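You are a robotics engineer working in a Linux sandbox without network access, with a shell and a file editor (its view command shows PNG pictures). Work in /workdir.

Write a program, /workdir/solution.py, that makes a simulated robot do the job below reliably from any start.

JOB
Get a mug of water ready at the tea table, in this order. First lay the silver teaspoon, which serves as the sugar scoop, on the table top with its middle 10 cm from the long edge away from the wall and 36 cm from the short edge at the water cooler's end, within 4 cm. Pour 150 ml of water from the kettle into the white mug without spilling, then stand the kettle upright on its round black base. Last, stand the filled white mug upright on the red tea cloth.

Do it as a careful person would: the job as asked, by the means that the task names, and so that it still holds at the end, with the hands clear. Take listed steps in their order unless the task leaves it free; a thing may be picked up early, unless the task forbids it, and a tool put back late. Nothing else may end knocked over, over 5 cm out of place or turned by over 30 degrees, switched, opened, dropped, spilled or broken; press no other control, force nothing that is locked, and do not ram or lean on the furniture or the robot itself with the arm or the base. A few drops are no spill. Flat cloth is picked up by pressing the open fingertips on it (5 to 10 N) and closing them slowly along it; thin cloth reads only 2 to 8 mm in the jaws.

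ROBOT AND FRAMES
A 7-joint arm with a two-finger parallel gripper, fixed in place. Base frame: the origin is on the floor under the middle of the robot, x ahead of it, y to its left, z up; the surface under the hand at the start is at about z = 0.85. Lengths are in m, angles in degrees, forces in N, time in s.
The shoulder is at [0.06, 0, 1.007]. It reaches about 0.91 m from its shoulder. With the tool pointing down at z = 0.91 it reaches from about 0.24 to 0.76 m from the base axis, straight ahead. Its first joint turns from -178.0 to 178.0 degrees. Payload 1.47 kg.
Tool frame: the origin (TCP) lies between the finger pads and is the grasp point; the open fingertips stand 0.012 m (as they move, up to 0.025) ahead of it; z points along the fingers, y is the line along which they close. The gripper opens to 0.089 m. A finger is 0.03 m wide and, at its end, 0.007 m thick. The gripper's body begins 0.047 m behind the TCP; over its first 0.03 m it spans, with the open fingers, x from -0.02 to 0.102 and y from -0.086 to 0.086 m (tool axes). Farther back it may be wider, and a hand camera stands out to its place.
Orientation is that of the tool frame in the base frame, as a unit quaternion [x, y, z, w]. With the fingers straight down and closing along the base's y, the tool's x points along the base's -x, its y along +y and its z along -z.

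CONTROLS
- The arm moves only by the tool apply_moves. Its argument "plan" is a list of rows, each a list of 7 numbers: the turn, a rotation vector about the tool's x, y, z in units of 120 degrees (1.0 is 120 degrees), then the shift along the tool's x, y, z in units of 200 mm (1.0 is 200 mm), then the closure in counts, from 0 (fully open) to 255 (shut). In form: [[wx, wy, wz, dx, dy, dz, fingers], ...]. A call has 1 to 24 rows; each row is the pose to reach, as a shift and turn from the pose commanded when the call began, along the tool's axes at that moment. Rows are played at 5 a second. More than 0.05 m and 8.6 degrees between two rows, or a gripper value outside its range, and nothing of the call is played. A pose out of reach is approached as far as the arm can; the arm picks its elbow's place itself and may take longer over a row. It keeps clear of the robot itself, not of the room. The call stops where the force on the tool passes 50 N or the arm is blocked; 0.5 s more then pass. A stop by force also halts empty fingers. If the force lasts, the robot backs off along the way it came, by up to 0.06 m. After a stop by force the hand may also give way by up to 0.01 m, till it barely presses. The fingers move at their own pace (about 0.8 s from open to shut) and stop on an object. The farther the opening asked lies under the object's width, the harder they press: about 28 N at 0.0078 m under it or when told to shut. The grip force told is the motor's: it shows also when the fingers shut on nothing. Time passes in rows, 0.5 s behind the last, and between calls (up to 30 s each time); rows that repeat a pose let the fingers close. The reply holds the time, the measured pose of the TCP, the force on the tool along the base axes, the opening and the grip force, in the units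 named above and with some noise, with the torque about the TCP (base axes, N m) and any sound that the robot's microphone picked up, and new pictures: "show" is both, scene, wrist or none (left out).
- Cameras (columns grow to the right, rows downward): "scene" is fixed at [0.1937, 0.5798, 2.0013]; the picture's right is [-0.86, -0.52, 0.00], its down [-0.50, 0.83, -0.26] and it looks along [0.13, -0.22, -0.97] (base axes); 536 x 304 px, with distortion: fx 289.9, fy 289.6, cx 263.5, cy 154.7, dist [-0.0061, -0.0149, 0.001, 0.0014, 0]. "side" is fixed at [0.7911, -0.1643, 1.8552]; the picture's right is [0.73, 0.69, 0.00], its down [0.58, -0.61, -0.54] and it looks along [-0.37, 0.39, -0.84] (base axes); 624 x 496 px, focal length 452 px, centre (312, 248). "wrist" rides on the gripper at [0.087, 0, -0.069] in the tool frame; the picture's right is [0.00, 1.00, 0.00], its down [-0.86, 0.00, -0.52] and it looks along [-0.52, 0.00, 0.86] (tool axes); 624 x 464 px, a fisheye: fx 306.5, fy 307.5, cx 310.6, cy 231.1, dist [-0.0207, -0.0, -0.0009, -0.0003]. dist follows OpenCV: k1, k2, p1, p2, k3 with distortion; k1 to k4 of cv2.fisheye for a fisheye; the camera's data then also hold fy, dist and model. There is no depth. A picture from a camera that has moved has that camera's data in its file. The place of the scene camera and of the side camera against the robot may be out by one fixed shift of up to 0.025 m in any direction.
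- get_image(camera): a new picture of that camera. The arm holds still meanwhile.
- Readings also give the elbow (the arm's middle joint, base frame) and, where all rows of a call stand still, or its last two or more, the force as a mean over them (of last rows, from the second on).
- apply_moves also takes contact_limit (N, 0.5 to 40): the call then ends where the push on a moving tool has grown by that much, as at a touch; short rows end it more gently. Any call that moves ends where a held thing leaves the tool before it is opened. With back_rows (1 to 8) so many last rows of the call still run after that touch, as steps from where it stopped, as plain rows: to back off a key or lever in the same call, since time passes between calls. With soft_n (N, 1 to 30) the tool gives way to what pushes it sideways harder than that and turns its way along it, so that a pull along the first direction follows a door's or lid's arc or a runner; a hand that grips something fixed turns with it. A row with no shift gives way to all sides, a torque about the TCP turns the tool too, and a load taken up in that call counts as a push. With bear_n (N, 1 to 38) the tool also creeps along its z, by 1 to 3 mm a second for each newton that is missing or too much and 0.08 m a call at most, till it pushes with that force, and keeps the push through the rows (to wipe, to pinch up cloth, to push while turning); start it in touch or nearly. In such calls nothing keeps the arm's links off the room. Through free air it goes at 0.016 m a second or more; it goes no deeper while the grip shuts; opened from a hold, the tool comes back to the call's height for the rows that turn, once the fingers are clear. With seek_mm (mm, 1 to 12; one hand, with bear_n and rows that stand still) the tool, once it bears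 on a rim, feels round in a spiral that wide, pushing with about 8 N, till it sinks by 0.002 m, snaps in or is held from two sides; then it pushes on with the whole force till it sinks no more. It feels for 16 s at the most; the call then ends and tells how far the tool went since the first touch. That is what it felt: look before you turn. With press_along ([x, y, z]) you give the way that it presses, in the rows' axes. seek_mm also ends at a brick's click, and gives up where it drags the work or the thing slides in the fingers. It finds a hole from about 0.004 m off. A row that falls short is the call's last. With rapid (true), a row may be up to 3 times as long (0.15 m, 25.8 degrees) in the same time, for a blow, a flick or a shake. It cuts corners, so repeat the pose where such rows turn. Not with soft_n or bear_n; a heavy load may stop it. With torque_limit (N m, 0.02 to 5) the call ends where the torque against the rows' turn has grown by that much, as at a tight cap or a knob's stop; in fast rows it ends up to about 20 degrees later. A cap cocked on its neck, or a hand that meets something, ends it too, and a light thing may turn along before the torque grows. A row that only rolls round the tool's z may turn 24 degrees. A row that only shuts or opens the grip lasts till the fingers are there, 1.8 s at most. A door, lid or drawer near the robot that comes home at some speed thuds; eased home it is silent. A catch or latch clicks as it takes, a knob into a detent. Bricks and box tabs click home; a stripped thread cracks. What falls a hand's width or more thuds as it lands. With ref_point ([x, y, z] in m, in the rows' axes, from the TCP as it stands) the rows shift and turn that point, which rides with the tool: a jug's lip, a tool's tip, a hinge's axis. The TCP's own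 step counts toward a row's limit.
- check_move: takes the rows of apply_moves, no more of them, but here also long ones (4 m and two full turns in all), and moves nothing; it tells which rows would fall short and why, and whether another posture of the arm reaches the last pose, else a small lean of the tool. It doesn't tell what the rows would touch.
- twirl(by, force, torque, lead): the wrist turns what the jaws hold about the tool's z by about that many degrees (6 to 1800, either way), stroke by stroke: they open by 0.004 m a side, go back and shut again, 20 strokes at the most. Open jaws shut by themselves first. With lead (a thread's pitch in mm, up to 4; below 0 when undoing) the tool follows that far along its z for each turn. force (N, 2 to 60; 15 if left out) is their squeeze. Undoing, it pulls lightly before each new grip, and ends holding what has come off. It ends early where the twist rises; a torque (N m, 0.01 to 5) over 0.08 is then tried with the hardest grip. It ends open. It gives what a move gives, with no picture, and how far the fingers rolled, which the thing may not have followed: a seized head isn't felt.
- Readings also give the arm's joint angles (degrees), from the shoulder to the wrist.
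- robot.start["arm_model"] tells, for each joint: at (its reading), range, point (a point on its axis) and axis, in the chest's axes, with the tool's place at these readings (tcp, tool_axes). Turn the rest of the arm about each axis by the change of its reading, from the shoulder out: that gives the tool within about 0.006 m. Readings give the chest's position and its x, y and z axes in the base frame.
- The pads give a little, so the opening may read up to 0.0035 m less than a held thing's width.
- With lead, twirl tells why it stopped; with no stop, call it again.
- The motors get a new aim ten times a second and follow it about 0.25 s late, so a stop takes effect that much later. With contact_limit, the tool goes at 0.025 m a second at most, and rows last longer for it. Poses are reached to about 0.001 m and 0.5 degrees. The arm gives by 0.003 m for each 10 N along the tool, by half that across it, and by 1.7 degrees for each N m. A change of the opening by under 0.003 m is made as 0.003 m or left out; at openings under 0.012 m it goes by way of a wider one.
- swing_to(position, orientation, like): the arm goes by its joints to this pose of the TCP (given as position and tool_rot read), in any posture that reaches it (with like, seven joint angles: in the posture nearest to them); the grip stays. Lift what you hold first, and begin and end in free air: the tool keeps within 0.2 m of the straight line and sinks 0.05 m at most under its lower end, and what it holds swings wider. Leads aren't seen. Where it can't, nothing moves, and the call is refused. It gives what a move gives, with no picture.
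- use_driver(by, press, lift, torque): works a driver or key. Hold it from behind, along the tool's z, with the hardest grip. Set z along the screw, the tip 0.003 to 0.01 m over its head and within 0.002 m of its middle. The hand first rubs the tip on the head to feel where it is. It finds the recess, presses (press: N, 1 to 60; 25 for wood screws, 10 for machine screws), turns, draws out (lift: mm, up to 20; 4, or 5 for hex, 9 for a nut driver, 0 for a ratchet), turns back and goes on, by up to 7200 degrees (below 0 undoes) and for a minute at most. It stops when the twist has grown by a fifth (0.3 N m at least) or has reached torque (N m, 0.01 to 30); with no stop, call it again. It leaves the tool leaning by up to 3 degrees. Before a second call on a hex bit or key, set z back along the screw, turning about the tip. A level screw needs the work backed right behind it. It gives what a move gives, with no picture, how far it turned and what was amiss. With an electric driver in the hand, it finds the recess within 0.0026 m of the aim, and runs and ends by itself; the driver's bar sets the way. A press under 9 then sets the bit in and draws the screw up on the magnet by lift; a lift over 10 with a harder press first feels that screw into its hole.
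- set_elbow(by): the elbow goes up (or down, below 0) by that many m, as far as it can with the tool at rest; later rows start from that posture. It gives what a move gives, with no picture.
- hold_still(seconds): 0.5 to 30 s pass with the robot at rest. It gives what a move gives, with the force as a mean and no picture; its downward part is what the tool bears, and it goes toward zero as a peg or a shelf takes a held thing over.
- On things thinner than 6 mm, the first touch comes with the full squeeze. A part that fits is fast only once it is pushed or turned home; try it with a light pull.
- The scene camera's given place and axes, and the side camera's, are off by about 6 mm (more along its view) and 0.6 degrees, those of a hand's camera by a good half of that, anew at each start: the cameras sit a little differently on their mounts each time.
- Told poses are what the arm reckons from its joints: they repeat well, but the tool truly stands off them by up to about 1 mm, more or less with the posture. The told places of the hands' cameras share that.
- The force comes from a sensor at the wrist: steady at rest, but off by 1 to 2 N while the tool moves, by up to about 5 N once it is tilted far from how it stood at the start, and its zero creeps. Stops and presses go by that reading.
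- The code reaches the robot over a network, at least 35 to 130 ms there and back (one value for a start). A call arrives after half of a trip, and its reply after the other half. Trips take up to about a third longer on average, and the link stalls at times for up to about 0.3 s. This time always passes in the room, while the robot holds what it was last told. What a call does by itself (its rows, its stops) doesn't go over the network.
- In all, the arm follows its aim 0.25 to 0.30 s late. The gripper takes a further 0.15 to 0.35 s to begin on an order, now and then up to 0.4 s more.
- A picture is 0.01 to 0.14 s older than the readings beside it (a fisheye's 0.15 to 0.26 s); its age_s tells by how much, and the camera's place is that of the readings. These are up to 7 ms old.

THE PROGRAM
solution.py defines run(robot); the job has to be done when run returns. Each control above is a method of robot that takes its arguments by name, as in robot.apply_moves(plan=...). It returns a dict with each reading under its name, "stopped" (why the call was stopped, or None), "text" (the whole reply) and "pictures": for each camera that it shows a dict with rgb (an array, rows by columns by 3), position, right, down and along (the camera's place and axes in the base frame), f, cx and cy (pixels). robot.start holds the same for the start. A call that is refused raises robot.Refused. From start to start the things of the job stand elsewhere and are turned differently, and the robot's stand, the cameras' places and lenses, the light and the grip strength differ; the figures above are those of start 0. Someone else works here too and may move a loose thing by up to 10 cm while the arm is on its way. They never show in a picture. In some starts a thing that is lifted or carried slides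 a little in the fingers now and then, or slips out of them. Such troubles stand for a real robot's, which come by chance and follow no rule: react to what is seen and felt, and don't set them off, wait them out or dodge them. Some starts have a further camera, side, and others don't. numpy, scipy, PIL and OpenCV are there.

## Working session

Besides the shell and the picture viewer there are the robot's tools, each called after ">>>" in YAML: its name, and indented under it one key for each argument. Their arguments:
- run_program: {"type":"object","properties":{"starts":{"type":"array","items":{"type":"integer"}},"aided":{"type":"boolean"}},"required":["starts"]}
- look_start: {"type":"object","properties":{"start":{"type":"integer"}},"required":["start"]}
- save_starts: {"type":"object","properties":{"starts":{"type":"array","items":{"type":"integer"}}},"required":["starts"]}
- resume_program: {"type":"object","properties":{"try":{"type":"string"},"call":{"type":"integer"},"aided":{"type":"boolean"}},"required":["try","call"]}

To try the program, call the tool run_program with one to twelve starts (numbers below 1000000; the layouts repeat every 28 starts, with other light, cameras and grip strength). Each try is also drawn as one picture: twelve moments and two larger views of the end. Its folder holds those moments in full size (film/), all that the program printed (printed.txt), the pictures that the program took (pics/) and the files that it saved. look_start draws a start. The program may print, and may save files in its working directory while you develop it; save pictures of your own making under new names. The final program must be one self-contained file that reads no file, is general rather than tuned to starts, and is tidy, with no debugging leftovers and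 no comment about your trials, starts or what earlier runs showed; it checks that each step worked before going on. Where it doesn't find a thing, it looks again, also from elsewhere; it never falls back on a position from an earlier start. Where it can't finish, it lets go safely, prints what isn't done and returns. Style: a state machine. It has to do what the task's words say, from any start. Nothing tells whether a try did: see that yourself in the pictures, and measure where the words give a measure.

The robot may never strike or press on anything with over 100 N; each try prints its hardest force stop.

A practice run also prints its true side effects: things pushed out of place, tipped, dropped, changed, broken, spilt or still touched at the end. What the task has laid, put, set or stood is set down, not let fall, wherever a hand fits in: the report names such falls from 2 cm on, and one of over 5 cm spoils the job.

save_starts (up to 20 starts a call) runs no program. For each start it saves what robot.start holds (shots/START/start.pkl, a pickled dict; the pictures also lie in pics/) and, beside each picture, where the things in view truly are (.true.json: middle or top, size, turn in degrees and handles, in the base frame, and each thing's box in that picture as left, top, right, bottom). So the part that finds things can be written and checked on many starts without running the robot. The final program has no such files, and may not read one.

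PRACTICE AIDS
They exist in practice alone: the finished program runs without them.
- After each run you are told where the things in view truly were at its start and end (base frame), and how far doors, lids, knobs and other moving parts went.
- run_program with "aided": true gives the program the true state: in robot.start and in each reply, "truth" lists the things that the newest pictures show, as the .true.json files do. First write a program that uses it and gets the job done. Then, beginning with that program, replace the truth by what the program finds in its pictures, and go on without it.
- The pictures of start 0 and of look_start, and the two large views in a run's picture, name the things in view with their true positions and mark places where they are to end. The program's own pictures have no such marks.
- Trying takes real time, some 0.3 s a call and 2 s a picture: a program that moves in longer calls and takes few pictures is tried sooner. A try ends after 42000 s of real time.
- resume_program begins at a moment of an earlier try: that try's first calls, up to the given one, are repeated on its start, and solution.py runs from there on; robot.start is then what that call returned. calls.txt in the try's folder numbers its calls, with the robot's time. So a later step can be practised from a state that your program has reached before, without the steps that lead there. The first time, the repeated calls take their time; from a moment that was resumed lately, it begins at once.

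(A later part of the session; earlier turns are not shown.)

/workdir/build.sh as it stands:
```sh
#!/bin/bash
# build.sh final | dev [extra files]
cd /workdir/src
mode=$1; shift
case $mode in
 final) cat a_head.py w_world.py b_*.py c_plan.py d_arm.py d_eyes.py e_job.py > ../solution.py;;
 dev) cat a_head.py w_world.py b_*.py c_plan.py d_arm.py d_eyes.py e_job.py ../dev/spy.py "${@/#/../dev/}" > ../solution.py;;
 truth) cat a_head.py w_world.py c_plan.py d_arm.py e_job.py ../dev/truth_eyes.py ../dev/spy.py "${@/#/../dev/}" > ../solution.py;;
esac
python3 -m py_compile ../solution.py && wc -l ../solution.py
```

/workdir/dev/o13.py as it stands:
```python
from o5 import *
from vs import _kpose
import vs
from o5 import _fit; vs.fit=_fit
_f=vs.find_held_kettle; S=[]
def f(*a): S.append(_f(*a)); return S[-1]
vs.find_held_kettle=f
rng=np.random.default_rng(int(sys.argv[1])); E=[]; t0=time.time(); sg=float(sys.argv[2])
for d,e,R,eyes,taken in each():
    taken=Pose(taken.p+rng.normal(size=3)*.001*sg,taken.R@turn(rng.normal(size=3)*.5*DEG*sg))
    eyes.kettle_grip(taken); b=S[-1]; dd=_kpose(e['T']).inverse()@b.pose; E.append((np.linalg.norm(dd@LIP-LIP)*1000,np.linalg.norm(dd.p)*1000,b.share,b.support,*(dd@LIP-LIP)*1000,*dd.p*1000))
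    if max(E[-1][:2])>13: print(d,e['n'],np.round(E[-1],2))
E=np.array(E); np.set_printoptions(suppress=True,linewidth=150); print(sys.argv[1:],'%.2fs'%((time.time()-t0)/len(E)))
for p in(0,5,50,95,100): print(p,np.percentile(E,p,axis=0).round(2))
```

```bash
cd /workdir; cat src/d_arm.py src/e_job.py
```

```text
# ---------------------------------------------------------------------------------------------
# The arm
# ---------------------------------------------------------------------------------------------

Pace = namedtuple("Pace", "speed spin")
BRISK, GENTLE, SLOW = Pace(0.15, 26 * DEG), Pace(0.08, 16 * DEG), Pace(0.025, 6 * DEG)
ROW_TIME, MOST_ROWS = 0.2, 24


def pose_in(reply):
    return Pose(reply["position"], Rotation.from_quat(reply["tool_rot"]).as_matrix())


class Arm:
    """Turns tool paths into the robot's rows, and keeps the newest readings."""

    def __init__(self, robot):
        self.robot, self.reply = robot, robot.start
        self.opening = self.reply["opening"]

    @property
    def pose(self):
        return pose_in(self.reply)

    @property
    def posture(self):
        return np.radians(self.reply["joint angles"])

    @property
    def width(self):
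        return self.reply["opening"]

    @property
    def time(self):
        return self.reply["time"]

    def play(self, poses, **options):
        """One call with a row for each pose. Tells why it stopped, if it did."""
        closure = int(np.clip(round(255 * (1 - self.opening / FULL_OPENING)), 0, 255))
        steps = [self.pose.inverse() @ pose for pose in poses]
        plan = [[*(turn_of(a.R) / (120 * DEG)).tolist(), *(a.p / 0.2).tolist(), closure]
                for a in steps]
        self.reply = self.robot.apply_moves(plan=plan, **options)
        miss = poses[-1].inverse() @ self.pose
        strayed = np.linalg.norm(miss.p) > 0.015 or np.linalg.norm(turn_of(miss.R)) > 5 * DEG
        return self.reply["stopped"] or ("the tool is off its way" if strayed else None)

    def travel(self, path, pace, **options):
        """Follows a path, easing in and out of each call. Tells why it stopped, if it did."""
        poses, times = [self.pose], [0.0]
        for pose in path:
            step = poses[-1].inverse() @ pose
            need = max(np.linalg.norm(step.p) / pace.speed,
                       np.linalg.norm(turn_of(step.R)) / pace.spin)
            poses.append(pose)
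            times.append(times[-1] + need + 1e-4)
        calls = int(np.ceil(times[-1] / (ROW_TIME * (MOST_ROWS - 1))))
        rows = max(2, int(np.ceil(times[-1] / calls / ROW_TIME)))
        part = np.append(np.arange(1, rows + 1) / rows, 1)
        turns = Slerp(times, Rotation.from_matrix([a.R for a in poses]))
        for call in range(calls):
            at = np.minimum((call + part ** 2 * (3 - 2 * part)) / calls, 1) * times[-1]
            places = np.array([np.interp(at, times, x) for x in zip(*(a.p for a in poses))]).T
            stop = self.play([Pose(*a) for a in zip(places, turns(at).as_matrix())], **options)
            if stop:
                return stop
        return None

    def move(self, path, pace=BRISK, **options):
        stop = self.travel(path, pace, **options)
        if stop:
            raise Setback(f"a move was cut short ({stop})")

    def feel(self, goal, force, speed=0.012):
        """Creeps toward goal. True if the push on the tool grew by force on the way."""
        rows = np.linalg.norm(goal.p - self.pose.p) / (speed * ROW_TIME)
        steps = between(self.pose, goal, max(1, int(np.ceil(rows))))
        return any(self.play(steps[i:i + MOST_ROWS], contact_limit=force)
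                   for i in range(0, len(steps), MOST_ROWS))

    def set_opening(self, opening):
        if abs(opening - self.opening) > 0.001:
            self.opening = opening
            self.play([self.pose] * 6)

    def swing(self, pose, posture):
        orientation = Rotation.from_matrix(pose.R).as_quat()
        self.reply = self.robot.swing_to(position=pose.p.tolist(), orientation=orientation.tolist(),
                                         like=(posture / DEG).tolist())

    def raise_elbow(self):
        if self.reply["elbow"][2] < TABLE_Z + 0.33:
            self.reply = self.robot.set_elbow(by=0.2)

    def weigh(self, seconds):
        """The downward load on the tool. Its zero creeps at rest and jumps with every move."""
        self.reply = self.robot.hold_still(seconds=seconds)
        return -self.reply["mean force"][2]

    def picture(self, camera):
        return self.robot.get_image(camera=camera)["pictures"][camera]


# ---------------------------------------------------------------------------------------------
# The water
# ---------------------------------------------------------------------------------------------

ML_PER_RAD, WEIR, ONSET_SPREAD = 28.3 / DEG, 0.036, 1.4 * DEG
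READING_NOISE_ML, ZERO_CREEP_ML, ZERO_JUMP_ML = 1.8, 1.3, 19.0
MOST_PENDING, LEAD_ML, LEAST_WEIGHINGS = 120.0, 20.0, 5
WEIGHING_TIME, SETTLING_TIME, STOP_LAG = 1.0, 0.28, 0.4


def onset_tilt(weight):
    """The tilt at which a kettle of this weight begins to pour."""
    return 73.4 * DEG - 0.8 * (weight - 13.2) * ML_PER_N / ML_PER_RAD


class Meter:
    """Reckons the water poured, with a cloud of guesses that the weighings thin out.

    Tilting lifts water above the lip. This pending water runs out as over a weir, at a rate of
    WEIR * pending ** 1.5. Each guess also tracks the sensor's zero, which creeps at rest and jumps
    with every move. Amounts are in ml.
    """

    def __init__(self, tilt, onset, now):
        self.tilt, self.time, self.weighings = tilt, now, LEAST_WEIGHINGS
        self.random = np.random.default_rng(0)
        gain, weir, late = self.random.standard_normal((3, 20000))
        self.gain, self.weir = ML_PER_RAD * (1 + 0.04 * gain), WEIR * np.exp(0.12 * weir)
        self.pending = self.gain * (tilt - onset - ONSET_SPREAD * late)
        self.gone, self.zero = np.zeros((2, len(gain)))
        self.zero_variance = 1e8

    def outflow(self, now):
        """The water that runs out from the last event until now."""
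        pending = np.maximum(self.pending, 0)
        return pending - pending / (1 + self.weir * np.sqrt(pending) * (now - self.time) / 2) ** 2

    def poured(self, now):
        return np.mean(self.gone + self.outflow(now))

    def wait(self, now):
        out = self.outflow(now)
        self.pending, self.gone, self.time = self.pending - out, self.gone + out, now

    def tilted(self, began, ended, tilt):
        for now in began + (ended - began) * np.arange(1, 12, 2) / 12:
            self.wait(now)
            self.pending += self.gain * (tilt - self.tilt) / 6
        self.pending += 2 * self.random.standard_t(2, len(self.gain))
        self.zero_variance += ZERO_JUMP_ML ** 2
        self.tilt, self.weighings = tilt, 0

    def weighed(self, now, load):
        self.wait(now)
        miss = load * ML_PER_N + self.gone - self.zero
        variance = self.zero_variance + READING_NOISE_ML ** 2
        trust = self.zero_variance / variance
        self.zero += trust * miss
        self.zero_variance = trust * READING_NOISE_ML ** 2 + ZERO_CREEP_ML ** 2
        odds = (1 + miss ** 2 / variance / 6) ** -3.5
        keep = self.random.choice(len(odds), len(odds), p=odds / odds.sum())
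        self.gain, self.weir, self.pending, self.gone, self.zero = (
            part[keep] for part in (self.gain, self.weir, self.pending, self.gone, self.zero))
        self.pending += 0.3 * self.random.standard_t(2, len(keep))
        self.weighings += 1

    def next_step(self, wanted):
        """How much farther to tilt now, for a gentle stream that ends at the wanted amount."""
        lacking = wanted + LEAD_ML - np.mean(self.gone + self.pending)
        most = min(MOST_PENDING, wanted + LEAD_ML)
        safe = most - np.percentile(self.pending, 95)
        settled = self.weighings >= (LEAST_WEIGHINGS if self.pending.mean() >= 0 else 2)
        worth_it = lacking > LEAD_ML / 2 and safe > min(lacking, 0.45 * most)
        return min(lacking, safe) / ML_PER_RAD if settled and worth_it else 0.0

    def time_to_stop(self, wanted, now):
        """In how many seconds to tilt back, or None if there is time for another weighing."""
        waits = np.arange(0, WEIGHING_TIME + 0.25, 0.1)
        return next((wait for wait in waits if self.poured(now + wait + STOP_LAG) >= wanted), None)


# ---------------------------------------------------------------------------------------------
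# The job
# ---------------------------------------------------------------------------------------------

class State(Enum):
    SURVEY = auto()
    MAKE_ROOM = auto()
    TAKE_SPOON = auto()
    LAY_SPOON = auto()
    TAKE_KETTLE = auto()
    POUR = auto()
    SEAT_KETTLE = auto()
    TAKE_MUG = auto()
    SET_MUG = auto()
    RECOVER = auto()
    GIVE_UP = auto()
    DONE = auto()


MOST_VISITS = {State.SURVEY: 30, State.RECOVER: 16, State.TAKE_MUG: 10, State.SET_MUG: 10}
NEEDS = {State.TAKE_SPOON: {"spoon"}, State.TAKE_KETTLE: {"kettle", "mug"}, State.TAKE_MUG: {"mug"}}

# Rounds of three views of the table: a shift along it, a turn of the gaze and the gaze's slopes.
SURVEY_ROUNDS = ((0, 0, (80, 74)), (0.08, -25, (72, 78)), (-0.08, 25, (68, 75)))


class Job:
    """One method for each state. Each does its step, checks it and names the next state."""

    def __init__(self, robot):
        self.arm, self.world, self.kin = Arm(robot), World(), Kinematics(robot.start)
        self.eyes = Eyes(self.arm, self.kin, self.world)
        self.planner = Planner(self.kin, self.world)
        self.troubles, self.visits = (Setback, robot.Refused, ValueError), Counter()
        self.held = self.grip = self.first_grip = None
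        self.pouring = self.way_back = self.spare_spots = None
        self.aloft = False
        self.poured = self.gauged = self.empty_hand = self.kettle_weight = 0.0

    def run(self):
        state = State.SURVEY
        while state is not State.DONE:
            self.visits[state] += 1
            if self.visits[state] > MOST_VISITS.get(state, 7):
                state = State.GIVE_UP
            try:
                state = getattr(self, state.name.lower())()
            except self.troubles as trouble:
                print(f"{state.name}: {trouble}")
                state = State.RECOVER

    def to_do(self):
        """The parts of the job that are still open, in their order, with their first states."""
        world = self.world
        parts = (("the teaspoon is not laid at its place", State.TAKE_SPOON, world.spoon_laid),
                 ("the water is not poured", State.TAKE_KETTLE, self.filled),
                 ("the kettle is not on its base", State.TAKE_KETTLE, world.kettle_seated),
                 ("the mug is not on the tea cloth", State.TAKE_MUG, world.mug_on_cloth))
        return [(words, state) for words, state, done in parts if not done]

    @property
    def filled(self):
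        return self.poured > 0.9 * WATER_ML

    @property
    def holding(self):
        return self.arm.width > HANDLING[self.held].widths[0]

    @property
    def carried(self):
        return self.arm.pose @ self.grip.inverse()

    # Moves that the states share.

    def ease_off(self):
        """Shifts the hand, empty or with the kettle, out of a place too tight to plan from."""
        arm = self.arm
        load = placed(self.grip.inverse(), KETTLE_SHELL) if self.held else NO_LOAD
        pose = self.planner.roomier(arm.pose, arm.posture, arm.width, [self.held], load)
        if pose:
            arm.move([pose], GENTLE)

    def go_to(self, goal):
        """Takes the empty hand to goal. An arm that is twisted or hemmed in swings free first."""
        arm, planner = self.arm, self.planner
        self.ease_off()
        way = planner.way_to(arm.pose, arm.posture, goal, arm.width)
        if way.merit < -0.05:
            untangling = planner.untangling(arm.pose, arm.posture, goal, arm.width).plan
            if untangling:
                path, posture = untangling
                arm.move(path)
                legs = 1 + int(np.abs(posture - arm.posture)[:6].max() / (70 * DEG))
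                for q in np.linspace(arm.posture, posture, legs + 1)[1:]:
                    arm.swing(self.kin.tool_at(q), q)
                way = planner.way_to(arm.pose, arm.posture, goal, arm.width)
        if not way.plan:
            raise Setback("there is no free way")
        arm.move(way.plan)

    def look_round(self, shift, swivel, slopes):
        """Shots of the table from above its two ends and its middle."""
        table, shots = self.world.table, []
        near_end = np.copysign(0.25, (table.inverse() @ self.arm.pose.p)[0])
        for x in (near_end, 0, -near_end):
            pose = self.planner.view(table @ [x + shift, -0.1, 0], np.radians(slopes),
                                     table.yaw + (90 + swivel) * DEG - 1.2 * x)
            if pose:
                self.go_to(pose)
                self.arm.set_opening(FULL_OPENING)
                shots.append(self.eyes.shoot())
        if not shots:
            raise Setback("there is no place to look from")
        return shots

    def approach(self, name, grip):
        """Goes to a hand's length from a thing and makes sure that it is still there."""
        how = HANDLING[name]
        self.arm.set_opening(how.opening)
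        self.go_to((getattr(self.world, name) @ grip).backed(how.approach))
        self.arm.raise_elbow()
        if not self.eyes.look_closely(name):
            raise Setback(f"the {name} is not where it was")

    def grasp(self, name, grip):
        """Puts the fingers round the thing ahead and closes them on it."""
        arm, thing, how = self.arm, getattr(self.world, name), HANDLING[name]
        before = (thing @ grip).backed(how.approach)
        arm.move([before], GENTLE)
        if arm.feel(thing @ grip, 4, 0.024) or not self.eyes.between_fingers(name):
            arm.move([before], GENTLE)
            raise Setback(f"the fingers did not get round the {name}")
        if name == "kettle":
            self.empty_hand = arm.weigh(1)
        self.held, self.grip = name, thing.inverse() @ arm.pose
        self.first_grip, self.way_back = self.grip, [arm.pose]
        arm.set_opening(0)
        if not how.widths[0] < arm.width < how.widths[1]:
            raise Setback(f"the fingers missed the {name}")

    def carry(self, path, pace=GENTLE):
        """Moves the held thing along a path of its own poses."""
        self.arm.move([pose @ self.grip for pose in path], pace)
        if not self.holding:
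            raise Setback(f"the {self.held} has left the fingers")

    def watch_kettle(self):
        self.grip = self.eyes.kettle_grip(self.first_grip)

    def keep_kettle_at(self, pose):
        """Looks at the kettle in the hand, and brings it back to this pose if it has slid."""
        for _ in range(3):
            self.watch_kettle()
            lip_off = np.linalg.norm(self.carried @ LIP - pose @ LIP)
            if lip_off < 0.006 and abs(self.carried.tilt - pose.tilt) < 3 * DEG:
                return
            self.carry([pose], SLOW)

    def lift_kettle(self, grip):
        """Takes the kettle through its loop, raises it upright and weighs it."""
        self.approach("kettle", grip)
        self.grasp("kettle", grip)
        self.grip, self.aloft = sagged(self.grip), True
        self.carry([self.world.kettle.shifted(UP * 0.035)], SLOW)
        self.watch_kettle()
        self.carry([self.world.kettle.at_height(TABLE_Z + LOW_CARRY)])
        self.kettle_weight = self.arm.weigh(1.5) - self.empty_hand
        if self.kettle_weight < 4:
            self.aloft = False
            raise Setback("the kettle did not come up")
        self.watch_kettle()

    def way_for(self, spot):
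        """The held thing's way to this spot, if there is one. It is set upright about the grip."""
        start = Pose(R=turn(UP * self.carried.yaw))
        start.p = self.arm.pose.p - start.R @ self.grip.p
        return self.planner.haul(self.held, start, self.grip, self.arm.posture, spot).plan

    def bring(self, spot):
        """Carries the held thing to this spot and leaves it there."""
        self.aloft = True
        way = self.way_for(spot)
        if not way:
            raise Setback(f"there is no way to put the {self.held} down")
        self.set_down(way)

    def set_down(self, way):
        """Carries the held thing along its way, lowers it till it is borne, and lets go.

        The mug goes low over the table. If it slides down in the fingers, it stays where it lands.
        """
        name, place = self.held, way[-1]
        if name == "mug":
            self.carry(way[:1], SLOW)
            if self.arm.travel([pose @ self.grip for pose in way[1:-1]], GENTLE, contact_limit=3.3):
                place = self.carried.at_height(TABLE_Z)
        else:
            self.carry(way[:-1] + [place.shifted(UP * 0.03)], BRISK if name == "spoon" else GENTLE)
            if name == "kettle":
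                self.watch_kettle()
            self.carry([place.shifted(UP * 0.014)], SLOW)
        self.lower(place @ self.grip, 0.012)
        setattr(self.world, name, place)
        self.let_go()

    def lower(self, tool, beyond):
        """Creeps to this tool pose, or so far beyond it, till the held thing is borne."""
        force = max(0.7 * self.kettle_weight, 2.5) if self.held == "kettle" else 2.5
        if not self.arm.feel(tool.shifted(-beyond * UP), force):
            raise Setback(f"nothing bears the {self.held}")
        if self.held == "kettle" and self.arm.pose.p[2] > tool.p[2] + 0.007:
            raise Setback("the kettle came down on something")

    def let_go(self):
        how = HANDLING[self.held]
        self.arm.set_opening(np.clip(self.arm.width + 0.012, how.opening, FULL_OPENING))
        self.held, self.spare_spots, self.aloft = None, None, False
        self.arm.move([self.arm.pose.backed(how.approach)], GENTLE)

    def stop_pouring(self):
        if self.pouring:
            self.carry(self.pouring.path(self.carried.tilt, 0))
            self.pouring = None
            self.watch_kettle()

    def put_back(self):
        """Frees the hand. What it holds aloft is stood on the table, at a new spot each time."""
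        if self.held and not (self.aloft and self.holding):
            self.pouring = None
            self.let_go()
        if not self.held:
            return
        self.stop_pouring()
        if self.held == "kettle":
            self.ease_off()
        self.spare_spots = self.spare_spots or self.planner.spots_near(
            self.world.kettle if self.held == "kettle" else self.carried)
        way = next(filter(None, map(self.way_for, self.spare_spots)), None)
        if way:
            self.set_down(way)
        else:
            self.retrace()

    def retrace(self):
        """Takes the held thing back by the way that the hand came, down to where it stood."""
        *way, origin = self.way_back
        self.way_back = [origin]
        if way:
            self.arm.move(way, GENTLE)
        self.lower(origin, 0.008)
        self.let_go()

    def meter_out(self, onset):
        """Tilts the kettle step by step, weighing it in between, till the mug has its water.

        It aims a little low, since too little can be topped up and too much cannot be undone.
        """
        arm, pouring, tilt = self.arm, self.pouring, self.carried.tilt
        meter, wanted = Meter(tilt, onset, arm.time), 0.98 * WATER_ML - self.poured
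        wait = None
        try:
            while wait is None:
                load = arm.weigh(0.5)
                meter.weighed(arm.time - WEIGHING_TIME / 2, load)
                step = meter.next_step(wanted)
                if step and tilt > STEEPEST_POUR:
                    raise Setback("no more water comes")
                if step:
                    rows = int(np.ceil(step / (1.5 * DEG)))
                    if arm.play([a @ self.grip for a in pouring.path(tilt, tilt + step, rows)[1:]]):
                        raise Setback("the kettle is held up")
                    tilt, ended = tilt + step, arm.time - SETTLING_TIME
                    meter.tilted(ended - rows * ROW_TIME, ended, self.carried.tilt)
                wait = meter.time_to_stop(wanted, arm.time)
            time.sleep(wait)
        finally:
            poured = meter.poured(arm.time + (wait or 0) + STOP_LAG)
            self.poured += poured
            self.kettle_weight -= poured / ML_PER_N
            arm.play([a @ self.grip for a in pouring.path(tilt, tilt - 12 * DEG, 4)[1:]])

    # The states.

    def survey(self):
        """Finds where everything is now, and so checks the steps that are done."""
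        world, eyes = self.world, self.eyes
        if world.table is None:
            eyes.find_table([])
        missing = None
        for viewpoints in SURVEY_ROUNDS:
            shots = self.look_round(*viewpoints)
            if not world.complete:
                eyes.find_mount(shots)
                eyes.find_table(shots)
            missed = eyes.find_things(shots)
            missing = missed if missing is None else missing & missed
            if not missing:
                break
        open_parts = self.to_do()
        if not open_parts:
            print(f"Done, with about {self.poured:.0f} ml of water in the mug.")
            return State.DONE
        state = open_parts[0][1]
        if not world.complete or missing & NEEDS[state]:
            raise Setback(f"not found: {', '.join(sorted(missing))}")
        return state

    def cramped(self, choice):
        return choice.room < LEAST_ROOM and (not choice.plan or self.visits[State.MAKE_ROOM] < 2)

    def make_room(self):
        """Shifts the kettle, when it is in the spoon's way or its handle is out of reach."""
        shift = self.planner.kettle_shift().plan
        if not shift:
            raise Setback("there is no room to work")
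        grip, way = shift
        if grip in LOOP_GRIPS:
            self.lift_kettle(grip)
            self.set_down(way)
        else:
            self.approach("kettle", grip)
            self.grasp("kettle", grip)
            self.carry(way, SLOW)
            self.world.kettle = way[-1]
            self.let_go()
        return State.SURVEY

    def take_spoon(self):
        choice = self.planner.spoon_grip()
        if self.cramped(choice):
            return State.MAKE_ROOM
        self.approach("spoon", choice.plan)
        self.grasp("spoon", choice.plan)
        return State.LAY_SPOON

    def lay_spoon(self):
        self.bring(self.world.spoon_goal)
        return State.SURVEY

    def take_kettle(self):
        choice = self.planner.kettle_grip(not self.filled)
        if self.cramped(choice):
            return State.MAKE_ROOM
        self.lift_kettle(choice.plan)
        return State.SEAT_KETTLE if self.filled else State.POUR

    def pour(self):
        plan = self.planner.pour(self.world.kettle, self.grip, self.arm.posture).plan
        if not plan:
            raise Setback("there is no room to pour")
        pouring, way = plan
        self.carry(way)
        self.arm.raise_elbow()
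        self.way_back[:0] = [pose @ self.grip for pose in reversed(way)]
        self.pouring, onset = pouring, onset_tilt(self.kettle_weight)
        dry = onset - 5 * DEG
        for first, last in ((0, 50 * DEG), (50 * DEG, dry)):
            self.watch_kettle()
            if not self.eyes.seen_from_above("mug", self.carried):
                raise Setback("the mug is not where it was")
            self.carry(pouring.path(first, last))
        self.keep_kettle_at(pouring.pose(dry))
        self.meter_out(onset)
        self.stop_pouring()
        return State.SEAT_KETTLE if self.filled else State.RECOVER

    def seat_kettle(self):
        if not self.eyes.seen_from_above("base", self.carried):
            raise Setback("the base is not where it was")
        self.arm.raise_elbow()
        self.ease_off()
        self.bring(self.world.seat)
        return State.SURVEY

    def take_mug(self):
        """Takes the mug, unless a look into it shows that it needs topping up.

        A level that has not risen since the last look is not believed.
        """
        choice = self.planner.mug_grip()
        if not choice.plan:
            raise Setback("there is no room to take the mug")
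        self.approach("mug", choice.plan)
        water = self.eyes.water_in_mug()
        if water > self.gauged + 4:
            self.poured = self.gauged = water
        if not self.filled:
            return State.SURVEY
        self.grasp("mug", choice.plan)
        return State.SET_MUG

    def set_mug(self):
        self.bring(self.world.cloth.p)
        return State.SURVEY

    def recover(self):
        self.put_back()
        return State.SURVEY

    def give_up(self):
        for _ in range(4):
            with contextlib.suppress(*self.troubles):
                self.put_back()
        for words, _ in self.to_do():
            print(f"Not done: {words}.")
        return State.DONE


def run(robot):
    Job(robot).run()
```

```bash
cd /workdir; cat src/c_plan.py
```

```text
# ---------------------------------------------------------------------------------------------
# Reach and clearance
# ---------------------------------------------------------------------------------------------

class Kinematics:
    """The arm as a chain of turning joints, worked out for many postures at once."""

    def __init__(self, start):
        model, chest = start["arm_model"], np.array(start["chest position"])
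        self.home = np.radians(model["at"])
        self.range = np.radians(model["range"])
        self.range[3, 0] = 25 * DEG
        self.points = np.array(model["point"]) + chest
        self.axes = unit(model["axis"])
        self.cross = np.cross(np.eye(3)[None], self.axes[:, None])
        self.tool = Pose(np.array(model["tcp"]) + chest, np.array(model["tool_axes"]).T)
        self.shoulder = self.points[0]

    def forward(self, q):
        """The tool's places and orientations, and the joints' points and axes."""
        R, p = np.tile(np.eye(3), (len(q), 1, 1)), np.zeros((len(q), 3))
        points, directions = [], []
        for j, angle in enumerate((q - self.home).T[:, :, None, None]):
            points.append(p + R @ self.points[j])
            directions.append(R @ self.axes[j])
            k = self.cross[j]
            R = R @ (np.eye(3) + np.sin(angle) * k + (1 - np.cos(angle)) * (k @ k))
            p = points[-1] - R @ self.points[j]
        return p + R @ self.tool.p, R @ self.tool.R, np.stack(points, 1), np.stack(directions, 1)

    def tool_at(self, posture):
        return Pose(*(part[0] for part in self.forward(posture[None])[:2]))

    def solve(self, q, places, turns, rounds, lift=0.0):
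        """Postures near q for these tool poses, and how far they miss.

        Like the robot, it moves the joints as little as it can. With lift, the elbow rises.
        """
        for _ in range(rounds):
            p, R, points, directions = self.forward(q)
            error = np.hstack([places - p, 0.3 * turn_of(turns @ R.transpose(0, 2, 1))])
            J_t = np.concatenate([np.cross(directions, p[:, None] - points), 0.3 * directions], 2)
            J = J_t.transpose(0, 2, 1)
            inverse = J_t @ np.linalg.inv(J @ J_t + 2e-4 * np.eye(6))
            ease = (-lift * q * [0, 0, 1, 0, 0, 0, 0])[..., None]
            step = (inverse @ (error[..., None] - J @ ease) + ease)[..., 0]
            q = q + step / np.maximum(1, np.abs(step).max(1, keepdims=True) / 0.4)
            if not lift:
                q = np.clip(q, *self.range.T)
        return q, np.linalg.norm(error, axis=1)

    def postures(self, poses):
        """Elbow-up postures for these tool poses."""
        places, turns = np.array([a.p for a in poses]), np.array([a.R for a in poses])
        wrists = places - 0.2 * turns[:, :, 2] - self.shoulder
        q = np.tile(np.radians([0, -5, 0, 105, 0, 70, 0]), (len(poses), 1))
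        q[:, 0] = np.arctan2(wrists[:, 1], wrists[:, 0])
        left = Rotation.from_matrix(self.forward(q)[1].transpose(0, 2, 1) @ turns).as_quat()
        q[:, 6] = wrap(2 * np.arctan2(left[:, 2], left[:, 3]))
        q = self.solve(q, places, turns, 24, lift=0.2)[0]
        q[:, 6] = wrap(q[:, 6])
        return q

    def slack(self, q):
        """How far each posture is from a joint's limit and from the stretched arm."""
        return np.minimum(q - self.range[:, 0], self.range[:, 1] - q).min(1)


def hand_balls(opening):
    """The hand with its camera and the wrist as balls (x, y, z, radius) in the tool's frame."""
    half, tip = opening / 2, fingertip(opening)
    balls = [(*CAMERA_AT, 0.024), (0.068, 0, -0.10, 0.012), (0.048, 0, -0.125, 0.014)]
    balls += [(0, 0, z, 0.045) for z in (-0.17, -0.21, -0.25)]
    for side in (-1, 1):
        balls += [(x, side * (half + 0.005), tip - back, 0.007)
                  for x in (-0.009, 0.009) for back in (0.007, 0.022, 0.037)]
        balls += [(0, side * (half + 0.022), tip - 0.055, 0.018),
                  (0, side * (0.6 * half + 0.036), -0.062, 0.016)]
        balls += [(0, side * y, z, r) for y, z, r in
                  ((0.026, -0.07, 0.025), (0.022, -0.10, 0.032), (0.014, -0.13, 0.038))]
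    return np.array(balls)


def balls_of(points, radius):
    return np.column_stack([points, np.full(len(points), radius)])


def placed(pose, balls):
    return np.column_stack([pose @ balls[:, :3], balls[:, 3]])


KETTLE_HANDLE = balls_of([(x, 0, z) for x, z in (
    (0.07, 0.178), (0.09, 0.177), (0.11, 0.17), (0.119, 0.15), (0.12, 0.13), (0.121, 0.11),
    (0.122, 0.09), (0.123, 0.07), (0.12, 0.05), (0.10, 0.045))], 0.014)
KETTLE_FITTINGS = np.array([
    (-0.072, 0, 0.188, 0.011), (-0.06, 0, 0.172, 0.012), (-0.016, 0, 0.214, 0.014),
    (0.044, -0.076, 0.022, 0.009), (0.055, -0.095, 0.025, 0.016)])
KETTLE_SHELL = np.vstack([KETTLE_HANDLE, KETTLE_FITTINGS] + [
    balls_of(ring(r, z, count), 0) for r, z, count in
    ((0.04, 0, 6), (KETTLE_R, 0, 20), (0.076, 0.05, 14), (0.071, 0.10, 14), (0.065, 0.15, 14),
     (0.06, 0.204, 12))])
MUG_HANDLE = np.array([(0.052, 0, 0.076, 0.01), (0.066, 0, 0.056, 0.013), (0.052, 0, 0.034, 0.01)])
MUG_SHELL = np.vstack([MUG_HANDLE] + [balls_of(ring(MUG_R, z, 14), 0) for z in (0, 0.05, MUG_H)])
SPOON_SHELL = np.array([(x, 0, 0.008, 0.006) for x in np.arange(-0.066, 0.02, 0.014)]
                       + [(0.038, 0, 0.008, 0.014), (0.056, 0, 0.01, 0.014)])
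NO_LOAD = np.zeros((0, 4))
FOREARM, ELBOW_R = np.array([(0, 0.066), (0.07, 0.07), (0.15, 0.058), (0.25, 0.055)]), 0.08


class Obstacles:
    """The room and the things in it, less those named in without."""

    def __init__(self, world, without=()):
        self.to_table = world.table.inverse()
        self.wall = WALL_Y
        if world.base is not None:
            self.wall = max(WALL_Y, (self.to_table @ world.base.p)[1] + BASE_R)
        self.cones, balls = [], [NO_LOAD]
        shapes = {"kettle": (KETTLE_R + 0.002, LID_R + 0.002, 0.206, KETTLE_FITTINGS),
                  "mug": (MUG_R, MUG_R, MUG_H, MUG_HANDLE),
                  "base": (BASE_R, BASE_R, BASE_H, NO_LOAD)}
        for name, (foot, head, height, extras) in shapes.items():
            pose = getattr(world, name)
            if pose is not None and name not in without:
                self.cones.append((pose.p, foot, head, height))
                balls.append(placed(pose, extras))
        for pose, is_mug in world.others:
            radius, height = (MUG_R, MUG_H) if is_mug else (JAR_R, JAR_H)
            self.cones.append((pose.p, radius, radius, height))
            balls.append(placed(pose, MUG_HANDLE if is_mug else NO_LOAD))
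        if world.kettle is not None and "kettle" not in without:
            balls.append(placed(world.kettle, KETTLE_HANDLE))
        if world.spoon is not None and "spoon" not in without:
            balls.append(placed(world.spoon, SPOON_SHELL))
        self.balls = np.vstack(balls)

    def clearance(self, centres, radii):
        """The least gap between balls (..., n, 3) and the obstacles.

        The table top counts for big balls only, since fingertips and loads are meant to reach it.
        """
        x, y, z = np.moveaxis(self.to_table @ centres, -1, 0)
        gap = np.min([self.wall - y, corner_gap(BOARD_Y - y, BOARD_Z - z),
                      corner_gap(x - COOLER_X, COOLER_Y - y),
                      corner_gap(z, -TABLE_HALF[1] - y) + (radii < 0.017)], 0)
        for foot_at, foot, head, height in self.cones:
            dx, dy, dz = np.moveaxis(centres - foot_at, -1, 0)
            radius = foot + (head - foot) * np.clip(dz / height, 0, 1)
            gap = np.minimum(gap, corner_gap(np.hypot(dx, dy) - radius, dz - height))
        square = (centres ** 2).sum(-1)
        for ball in self.balls:
            away = np.sqrt(np.abs(square - 2 * centres @ ball[:3] + ball[:3] @ ball[:3]))
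            gap = np.minimum(gap, away - ball[3])
        return (gap - radii).min(-1)


def corner_gap(a, b):
    """The signed distance to the region where both a and b are below zero."""
    return np.where((a > 0) & (b > 0), np.hypot(a, b), np.maximum(a, b))


# ---------------------------------------------------------------------------------------------
# Choosing moves
# ---------------------------------------------------------------------------------------------

LOW_CARRY, HIGH_CARRY = 0.06, 0.13
LIP_BEHIND, LIP_ABOVE = 0.020, 0.019
VIEW_FROM = (0.52, 0.48, 0.44)
STEEPEST_POUR = 92 * DEG
KETTLE_SAG = 8 * DEG
LEAST_ROOM, AMPLE_ROOM = 0.008, 0.03
PLAIN_POSTURE = np.radians([0, -15, 0, 88, 0, 103, 0])

# How each thing is handled: the fingers' opening beside it and their widths on it, the length of
# the straight approach, its balls, and the choices of height, bow and offset when it is carried.
Handling = namedtuple("Handling", "opening widths approach shell heights bows offsets")
HANDLING = {
    "spoon": Handling(0.028, (0.003, 0.016), 0.09, SPOON_SHELL, (0.02, 0.125), (0,),
                      np.vstack([0 * UP, ring(0.011, 0, 5), ring(0.022, 0, 8)])),
    "kettle": Handling(0.046, (0.016, 0.040), 0.075, KETTLE_SHELL, (LOW_CARRY, HIGH_CARRY),
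                       (0, 0.05, -0.05), [0 * UP]),
    "mug": Handling(FULL_OPENING, (0.068, 0.084), 0.10, MUG_SHELL, (0.022,), (0, 0.06, -0.06),
                    np.vstack([0 * UP, ring(0.025, 0, 4)]))}

Choice = namedtuple("Choice", "merit room posture plan")
NO_CHOICE = Choice(-np.inf, -np.inf, None, None)


def best_of(rooms, costs, postures, plans, sequel=None):
    """The plan with most room, less its cost. Ample room earns no more, and tight room is fined.

    sequel(plan, posture) gives the choice for the step after. The worse of the two steps counts.
    """
    costs = np.broadcast_to(costs, len(plans))
    merits = np.minimum(rooms, AMPLE_ROOM) - 0.1 * (rooms < LEAST_ROOM) - costs
    best = NO_CHOICE
    for i in [i for i in np.argsort(-merits, kind="stable") if rooms[i] > 0][:6]:
        merit, room = merits[i], rooms[i]
        if sequel and merit > best.merit:
            after = sequel(plans[i], postures[i])
            merit, room = min(merit, after.merit - costs[i]), min(room, after.room)
        if merit > best.merit:
            best = Choice(merit, room, postures[i], plans[i])
    return best


def loop_grip(side, slope):
    """The tool in the kettle's frame when it takes the handle's bar from one side."""
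    R = axes([0, -side * np.cos(slope), -np.sin(slope)], UP)
    return Pose([0.119, 0, 0.138], turn([0, -3 * DEG, 0]) @ R)


def down_grip(at, lean, way):
    """A grip from above, closing along y, leaning toward x, with the camera at x times way."""
    return Pose(at, axes([-np.sin(lean), 0, -np.cos(lean)], [way, 0, 0]))


def sagged(grip):
    """What a loop grip becomes once the kettle hangs in it."""
    return Pose(grip.p, turn([0, KETTLE_SAG, 0]) @ grip.R)


LOOP_GRIPS = [loop_grip(side, slope * DEG) for slope in (7, 14, 25) for side in (1, -1)]
PINCH_GRIPS = [down_grip([0.104, 0, 0.188], lean * DEG, way)
               for lean, way in ((15, -1), (3, -1), (0, 1), (-20, 1), (-41, 1))]


class Pouring(namedtuple("Pouring", "mug yaw carry")):
    """A way to pour: with the kettle's handle toward yaw and its foot at first carry high."""

    def pose(self, tilt):
        """The kettle at this tilt, with its lip as low over the mug as its foot allows."""
        R = turn(UP * self.yaw) @ turn([0, -tilt, 0])
        foot = np.interp(tilt, [20 * DEG, 65 * DEG], [self.carry, 0.03])
        height = max(MUG_H + LIP_ABOVE, LIP[2] * np.cos(tilt) + foot)
        behind = np.interp(tilt, [0, 40 * DEG], [0.075, LIP_BEHIND])
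        return Pose(self.mug.p + behind * heading(self.yaw) + height * UP - R @ LIP, R)

    def path(self, first, last, steps=10):
        return [self.pose(tilt) for tilt in np.linspace(first, last, steps + 1)]


def carrying(start, end, spin, height, bow):
    """An upright thing's way at this height from above start to above end, bowed sideways."""
    first, last = start.at_height(TABLE_Z + height), end.at_height(TABLE_Z + height)
    aside = np.cross(UP, unit(last.p - first.p))
    return [first] + [a.shifted(bow * np.sin(np.pi * (i + 1) / 14) * aside)
                      for i, a in enumerate(between(first, last, 14, spin))]


class Planner:
    def __init__(self, kinematics, world):
        self.kin, self.world = kinematics, world

    def room_in(self, q, balls, obstacles):
        """The room that these postures leave round the forearm and the tool's balls.

        The robot keeps clear of its own column and mast, so a place near them is only a tight one.
        """
        p, R, joints, directions = self.kin.forward(q)
        hand = p[:, None] + balls[:, :3] @ R.transpose(0, 2, 1)
        along = directions[:, 4] * np.sign(np.sum(directions[:, 4] * (joints[:, 3] - joints[:, 5]),
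                                                  1, keepdims=True))
        forearm = joints[:, 5:6] + FOREARM[:, :1] * along[:, None]
        centres = np.hstack([hand, forearm, joints[:, 3:4]])
        radii = np.r_[balls[:, 3], FOREARM[:, 1], ELBOW_R]
        column = np.linalg.norm((hand - self.kin.shoulder)[..., :2], axis=-1) - COLUMN_R
        mast = np.linalg.norm(centres[..., :2] - MAST_AT, axis=-1) - radii - MAST_R
        own = np.minimum(column.min(1), mast.min(1))
        return np.minimum(obstacles.clearance(centres, radii), np.maximum(own, (own + 0.024) / 4))

    def rate(self, paths, opening, obstacles, posture=None, load=NO_LOAD):
        """For tool paths of equal length: the room that each leaves, and its last posture.

        A path that comes near the end of the arm's reach counts as leaving little room.
        """
        places = np.array([[a.p for a in path] for path in paths])
        turns = np.array([[a.R for a in path] for path in paths])
        q = (self.kin.postures([path[0] for path in paths]) if posture is None
             else np.broadcast_to(posture, (len(paths), 7)))
        balls, rooms = np.vstack([hand_balls(opening), load]), np.full(len(paths), np.inf)
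        for p, R in zip(places.swapaxes(0, 1), turns.swapaxes(0, 1)):
            q, miss = self.kin.solve(q, p, R, 5)
            rooms = np.min([rooms, self.room_in(q, balls, obstacles),
                            np.where(miss < 0.003, 0.009 + 0.03 * self.kin.slack(q), -1)], 0)
        return rooms, q

    def roomier(self, pose, posture, opening, without=(), load=NO_LOAD):
        """A tool pose near this one that has more room. None if there is no need or no gain."""
        poses = [pose.shifted(by) for by in (0 * UP, 0.04 * UP, *ring(0.03, 0.015, 8))]
        obstacles = Obstacles(self.world, without)
        rooms, _ = self.rate([[a] for a in poses], opening, obstacles, posture, load)
        return poses[np.argmax(rooms)] if rooms[0] < min(LEAST_ROOM, rooms.max()) else None

    def way_to(self, start, posture, goal, opening):
        """A free path of the empty hand to goal: straight if that leaves room, else over the top.

        A path that leaves the arm twisted has as little merit as a tight one.
        """
        inward = unit((self.kin.shoulder - (start.p + goal.p) / 2) * [1, 1, 0])
        paths, costs = [], []
        for level, pull, extra in itertools.product((0, 0.22, 0.30, 0.38), (0, 0.1), (0, 1)):
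            spin = twist(start, goal)
            spin -= extra * np.copysign(2 * np.pi, spin)
            ends = [a.at_height(max(a.p[2], TABLE_Z + level)) for a in (start, goal)]
            across = [a.shifted(pull * inward * np.sin(np.pi * (i + 1) / 20))
                      for i, a in enumerate(between(*ends, 20, spin))]
            paths.append(between(start, ends[0], 4) + across + between(ends[1], goal, 4))
            costs.append(0.01 * level + 0.02 * pull + 0.001 * abs(spin))
        rooms, q = self.rate(paths, opening, Obstacles(self.world), posture)
        twisted = np.abs(q - self.kin.postures([goal])).max(1) > 75 * DEG
        return best_of(rooms, costs + 0.1 * twisted, q, paths)

    def untangling(self, start, posture, goal, opening):
        """A path up into free air, from where the arm can swing to a plain posture, fit for goal.

        The plan is (the path, that posture).
        """
        inward = unit((self.kin.shoulder - self.world.table.p) * [1, 1, 0])
        plain = PLAIN_POSTURE.copy()
        plain[[0, 6]] = np.arctan2(-inward[1], -inward[0]), self.kin.postures([goal])[0, 6]
        paths, costs, obstacles = [], [], Obstacles(self.world)
        to_middle = (self.world.table.p - start.p) * [1, 1, 0]
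        spins = np.radians([(0, 0), (0, 45), (0, -45), (45, 45), (-45, -45)])
        for level, pull, part, (early, spin) in itertools.product(
                (0.28, 0.36, 0.44), (0, 0.08, 0.16), (0, 0.4, 0.8), spins):
            top = Pose(start.p, turn(UP * early) @ start.R).at_height(TABLE_Z + level)
            end = Pose(top.p + pull * inward + part * to_middle, turn(UP * spin) @ start.R)
            paths.append(between(start, top, 7) + between(top, end, 8))
            costs.append(0.005 * (part + abs(spin)))
        rooms, q = self.rate(paths, opening, obstacles, posture)
        swings = np.array([self.room_in(np.linspace(end, plain, 24), hand_balls(opening),
                                        obstacles).min() for end in q])
        return best_of(np.minimum(rooms, swings - 0.02), costs - 0.1 * np.minimum(swings, 0.1), q,
                       [(path, plain) for path in paths])

    def view(self, target, slopes, azimuth):
        """A tool pose from which the hand camera looks at target. Earlier choices are preferred."""
        poses, costs, ahead = [], [], heading(azimuth)
        for (i, distance), (j, slope) in itertools.product(enumerate(VIEW_FROM), enumerate(slopes)):
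            pitch = slope - CAMERA_TILT
            R = axes(ahead * np.cos(pitch) - UP * np.sin(pitch), ahead + UP)
            along = ahead * np.cos(slope) - UP * np.sin(slope)
            poses.append(Pose(target - distance * along - R @ CAMERA_AT, R))
            costs.append(0.004 * (i + j))
        rooms, q = self.rate([[a] for a in poses], FULL_OPENING, Obstacles(self.world))
        return best_of(rooms - 0.02, costs, q, poses).plan

    def reach(self, name, grips, obstacles, world):
        """For each grip: the room on the way in to a thing, and the posture there."""
        how, thing = HANDLING[name], getattr(world, name)
        return self.rate([[(thing @ grip).backed(part * how.approach) for part in (1, 0.5, 0)]
                          for grip in grips], how.opening, obstacles)

    def haul(self, name, start, grip, posture, spot, world=None):
        """How to carry a thing to this spot and leave it there. The plan is its way.

        What could slip out of the fingers is kept over the table.
        """
        world, how = world or self.world, HANDLING[name]
        lowest = spot[2] if name == "kettle" else max(spot[2], start.p[2] - 0.03)
        heights = [height for height in how.heights if TABLE_Z + height > lowest] or how.heights
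        plans, costs = [], []
        for offset, spin, height, bow in itertools.product(
                how.offsets, np.arange(-210, 211, 15) * DEG, heights, how.bows):
            place = Pose(spot + offset, turn(UP * (start.yaw + spin)))
            plans.append(carrying(start, place, spin, height, bow) + [place])
            costs.append(0.6 * np.linalg.norm(offset) + 0.004 * abs(spin) + 0.05 * height
                         + 0.04 * abs(bow))
        obstacles = Obstacles(world, (name, "base") if np.allclose(spot, world.seat) else (name,))
        rooms, q = self.rate([[a @ grip for a in way] for way in plans], how.opening, obstacles,
                             posture, placed(grip.inverse(), how.shell))
        leave, _ = self.rate([[(way[-1] @ grip).backed(how.approach)] for way in plans],
                             how.opening, obstacles, q)
        if name != "kettle":
            inside = world.inside_edge([[a.p for a in way[1:]] for way in plans])
            rooms = np.minimum(rooms, inside.min(1) - 0.02)
        return best_of(np.minimum(rooms, leave), costs, q, plans)

    def spots_near(self, place):
        """Spots on the table, well inside its edges, the nearest to this place first."""
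        spots = place.at_height(TABLE_Z).p + grid(0.3, 0.3, 0.05) @ self.world.table.R.T
        spots = sorted(spots, key=lambda spot: np.linalg.norm(spot - place.p))
        return (spot for spot in spots if self.world.inside_edge(spot) > 0.06)

    def grip_to_haul(self, name, grips, obstacles, spot, world):
        """The best of these grips to take a thing to the spot. The earlier ones are preferred."""
        def sequel(grip, posture):
            return self.haul(name, getattr(world, name), grip, posture, spot, world)

        rooms, q = self.reach(name, grips, obstacles, world)
        return best_of(rooms, 0.002 * np.arange(len(grips)), q, grips, sequel)

    def spoon_grip(self, world=None):
        """How to take the spoon by its middle, with the fingertips as low as it lies."""
        world = world or self.world
        tips = [down_grip(UP * (0.0005 + FINGER_WIDTH / 2 * abs(np.sin(lean))), lean, way)
                for lean in np.array([0, 14, -14]) * DEG for way in (-1, 1)]
        grips = [tip.backed(fingertip(0)) for tip in tips]
        obstacles = Obstacles(world, ("spoon", "mug") if world.spoon_on_mug else ("spoon",))
        return self.grip_to_haul("spoon", grips, obstacles, world.spoon_goal, world)

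    def mug_grip(self):
        """How to take the mug from above, round its body, clear of its handle."""
        world = self.world
        grips = [Pose(R=turn(UP * (a + b) * DEG)) @ down_grip(UP * (MUG_H - 0.022), 0, -1)
                 for a in (0, 20, -20, 40, -40) for b in (180, 0)]
        return self.grip_to_haul("mug", grips, Obstacles(world, ("mug",)), world.cloth.p, world)

    def pour(self, kettle, grip, posture, world=None):
        """From which side to pour, and still reach the base.

        The plan is (a Pouring, the kettle's way there).
        """
        world = world or self.world
        plans, paths, costs = [], [], []
        for spin, height in itertools.product(np.arange(-195, 196, 15) * DEG,
                                              (LOW_CARRY, HIGH_CARRY)):
            pouring = Pouring(world.mug, kettle.yaw + spin, height)
            way = carrying(kettle, pouring.pose(0), spin, height, 0)
            tilting = pouring.path(0, STEEPEST_POUR)
            plans.append((pouring, way))
            paths.append([a @ grip for a in way + tilting + tilting[-3::-2]])
            costs.append(0.003 * abs(spin) + 0.05 * height)
        rooms, q = self.rate(paths, 0.024, Obstacles(world, ("kettle", "mug")), posture,
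                             placed(grip.inverse(), KETTLE_SHELL))
        shells = np.array([[a @ KETTLE_SHELL[:, :3] for a in way] for _, way in plans])
        past_mug = Obstacles(world, ("kettle",)).clearance(shells, KETTLE_SHELL[:, 3]).min(1)
        costs = costs + 0.016 * np.maximum(np.abs(q - posture)[:, :3].sum(1) - 150 * DEG, 0)
        return best_of(np.minimum(rooms, past_mug), costs, q, plans, lambda plan, end: self.haul(
            "kettle", plan[1][-1], grip, end, world.seat, world))

    def kettle_grip(self, to_pour, world=None):
        """How to take the kettle so that it can pour and reach its base, as level as can be."""
        world = world or self.world

        def sequel(grip, posture):
            if to_pour:
                return self.pour(world.kettle, sagged(grip), posture, world)
            return self.haul("kettle", world.kettle, sagged(grip), posture, world.seat, world)

        rooms, q = self.reach("kettle", LOOP_GRIPS, Obstacles(world, ("kettle",)), world)
        costs = [0.05 * grip.R[2, 2] ** 2 for grip in LOOP_GRIPS]
        return best_of(rooms, costs, q, LOOP_GRIPS, sequel)

    def kettle_places(self):
        """Free places for the kettle near where it stands, the nearest first, with their turns."""
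        world, start = self.world, self.world.kettle
        things, steps = Obstacles(world, ("kettle",)), np.arange(-0.18, 0.181, 0.03)
        moves = sorted(itertools.product(steps, steps, np.arange(-180, 181, 30) * DEG),
                       key=lambda move: np.hypot(*move[:2]) + 0.04 * abs(move[2]))
        for dx, dy, spin in moves[1:]:
            end = Pose(start.p + world.table.R @ [dx, dy, 0], turn(UP * (start.yaw + spin)))
            shell = end @ KETTLE_SHELL[:, :3]
            crowds = np.linalg.norm(shell - world.spoon_goal, axis=1).min() < 0.085
            if (world.inside_edge(end.p) > KETTLE_R + 0.02
                    and things.clearance(shell, KETTLE_SHELL[:, 3]) > 0.025
                    and (world.spoon_laid or not crowds)):
                yield end.at_height(TABLE_Z), spin

    def kettle_move(self, end, spin, lifted):
        """How to get the kettle to end: lifted in a loop grip, or slid in a pinch from above.

        The plan is (the grip, the kettle's way).
        """
        start, how = self.world.kettle, HANDLING["kettle"]
        things, halfway = Obstacles(self.world, ("kettle",)), Pose(end.p, start.R)
        if lifted:
            ways = [carrying(start, end, spin, height, 0) + [end] for height in how.heights]
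        else:
            ways = [between(start, end, 12, spin),
                    between(start, halfway, 4) + between(halfway, end, 8, spin)]
        shells = [np.array([a @ KETTLE_SHELL[:, :3] for a in way]) for way in ([start], *ways)]
        gaps = [things.clearance(shell, KETTLE_SHELL[:, 3]).min() for shell in shells]
        ways = [way for way, gap in zip(ways, gaps[1:]) if gap > min(0.01, gaps[0] - 0.001)]
        plans = list(itertools.product(LOOP_GRIPS if lifted else PINCH_GRIPS, ways))
        if not plans:
            return NO_CHOICE
        paths = [[(start @ grip).backed(how.approach), *(a @ grip for a in [start] + way),
                  (end @ grip).backed(how.approach)] for grip, way in plans]
        rooms, q = self.rate(paths, how.opening, things)
        return best_of(rooms + (0 if lifted else 0.006), 0.001 * np.arange(len(plans)), q, plans)

    def kettle_shift(self):
        """How to shift the kettle to where the job can be done. It is slid only if it must be."""
        world, best, tried = self.world, NO_CHOICE, []
        rooms, _ = self.reach("kettle", LOOP_GRIPS, Obstacles(world, ("kettle",)), world)
        lifted = rooms.max() > LEAST_ROOM
        for end, spin in self.kettle_places():
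            if any(apart(end, a) < 0.05 and abs(wrap(end.yaw - a.yaw)) < 0.1 for a in tried):
                continue
            move = self.kettle_move(end, spin, lifted)
            if move.room < LEAST_ROOM:
                continue
            tried.append(end)
            after, room = copy.copy(world), move.room
            after.kettle = end
            if not world.spoon_laid:
                room = min(room, self.spoon_grip(after).room)
                after.spoon = Pose(world.spoon_goal, world.spoon.R)
            if room > best.room:
                room = min(room, self.kettle_grip(True, after).room)
            if room > max(best.room, 0):
                best = move._replace(room=room)
            if best.room > min(0.016, move.room - 0.001) or len(tried) > 15:
                break
        return best
```

```bash
cd /workdir; cp solution.py /workdir/data/solution_020.py; ./build.sh final; awk 'length>100' solution.py | head; cd dev; export OMP_NUM_THREADS=1 OPENBLAS_NUM_THREADS=1; (time timeout 550 python3 o13.py 0 1 > /tmp/o13.txt 2>&1) 2>&1 | grep real & (time timeout 550 python3 fk.py 1 5 0 13 16 23 26 27 > /tmp/fk.txt 2>&1) 2>&1 | grep real; wait; tail -30 /tmp/o13.txt; tail -40 /tmp/fk.txt
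```

```text
1994 ../solution.py
real	1m41.167s
real	2m2.133s
['0', '1'] 0.74s
0 [  1.03   0.74   0.58  19.5   -2.78  -6.82  -3.19  -4.97 -12.71  -2.86]
5 [ 1.73  1.1   0.67 22.85 -1.81 -4.66 -2.21 -3.59 -6.84 -1.38]
50 [ 3.82  3.35  0.77 27.15 -0.04  1.61  1.64 -1.19 -1.1   1.18]
95 [ 6.61  9.41  0.87 32.28  1.63  5.84  3.75  1.7   7.23  2.86]
100 [ 9.38 12.8   0.95 36.35  2.54  9.32  4.73  2.66 10.82  3.9 ]
0 500 ok  154ml least -22 lay_spoon n 82 t 160 cpu 15  ['moved kettle in lay_spoon', 'swing'] 
13 513 ok  152ml least 9 make_room n 142 t 276 cpu 17 room ['swing', 'moved spoon in take_kettle'] {'POUR: there is no room to pour': 1}
16 516 ok  144ml least 14 take_kettle n 105 t 202 cpu 18  ['swing', 'moved spoon in set_mug'] 
23 523 ok  171ml least -13 take_kettle n 103 t 201 cpu 11  ['swing', 'moved base in pour'] {'SEAT_KETTLE: the base is not where it was': 1}
26 526 ok  151ml least 21 take_spoon n 124 t 235 cpu 27 room ['moved spoon in survey', 'swing'] 
27 527 ok  143ml least 8 take_kettle n 86 t 167 cpu 12  ['swing'] 
```

```bash
cd /workdir; rm -rf src_021; cp -r src src_021; cp solution.py data/solution_021.py
```

```text
(no output)
```

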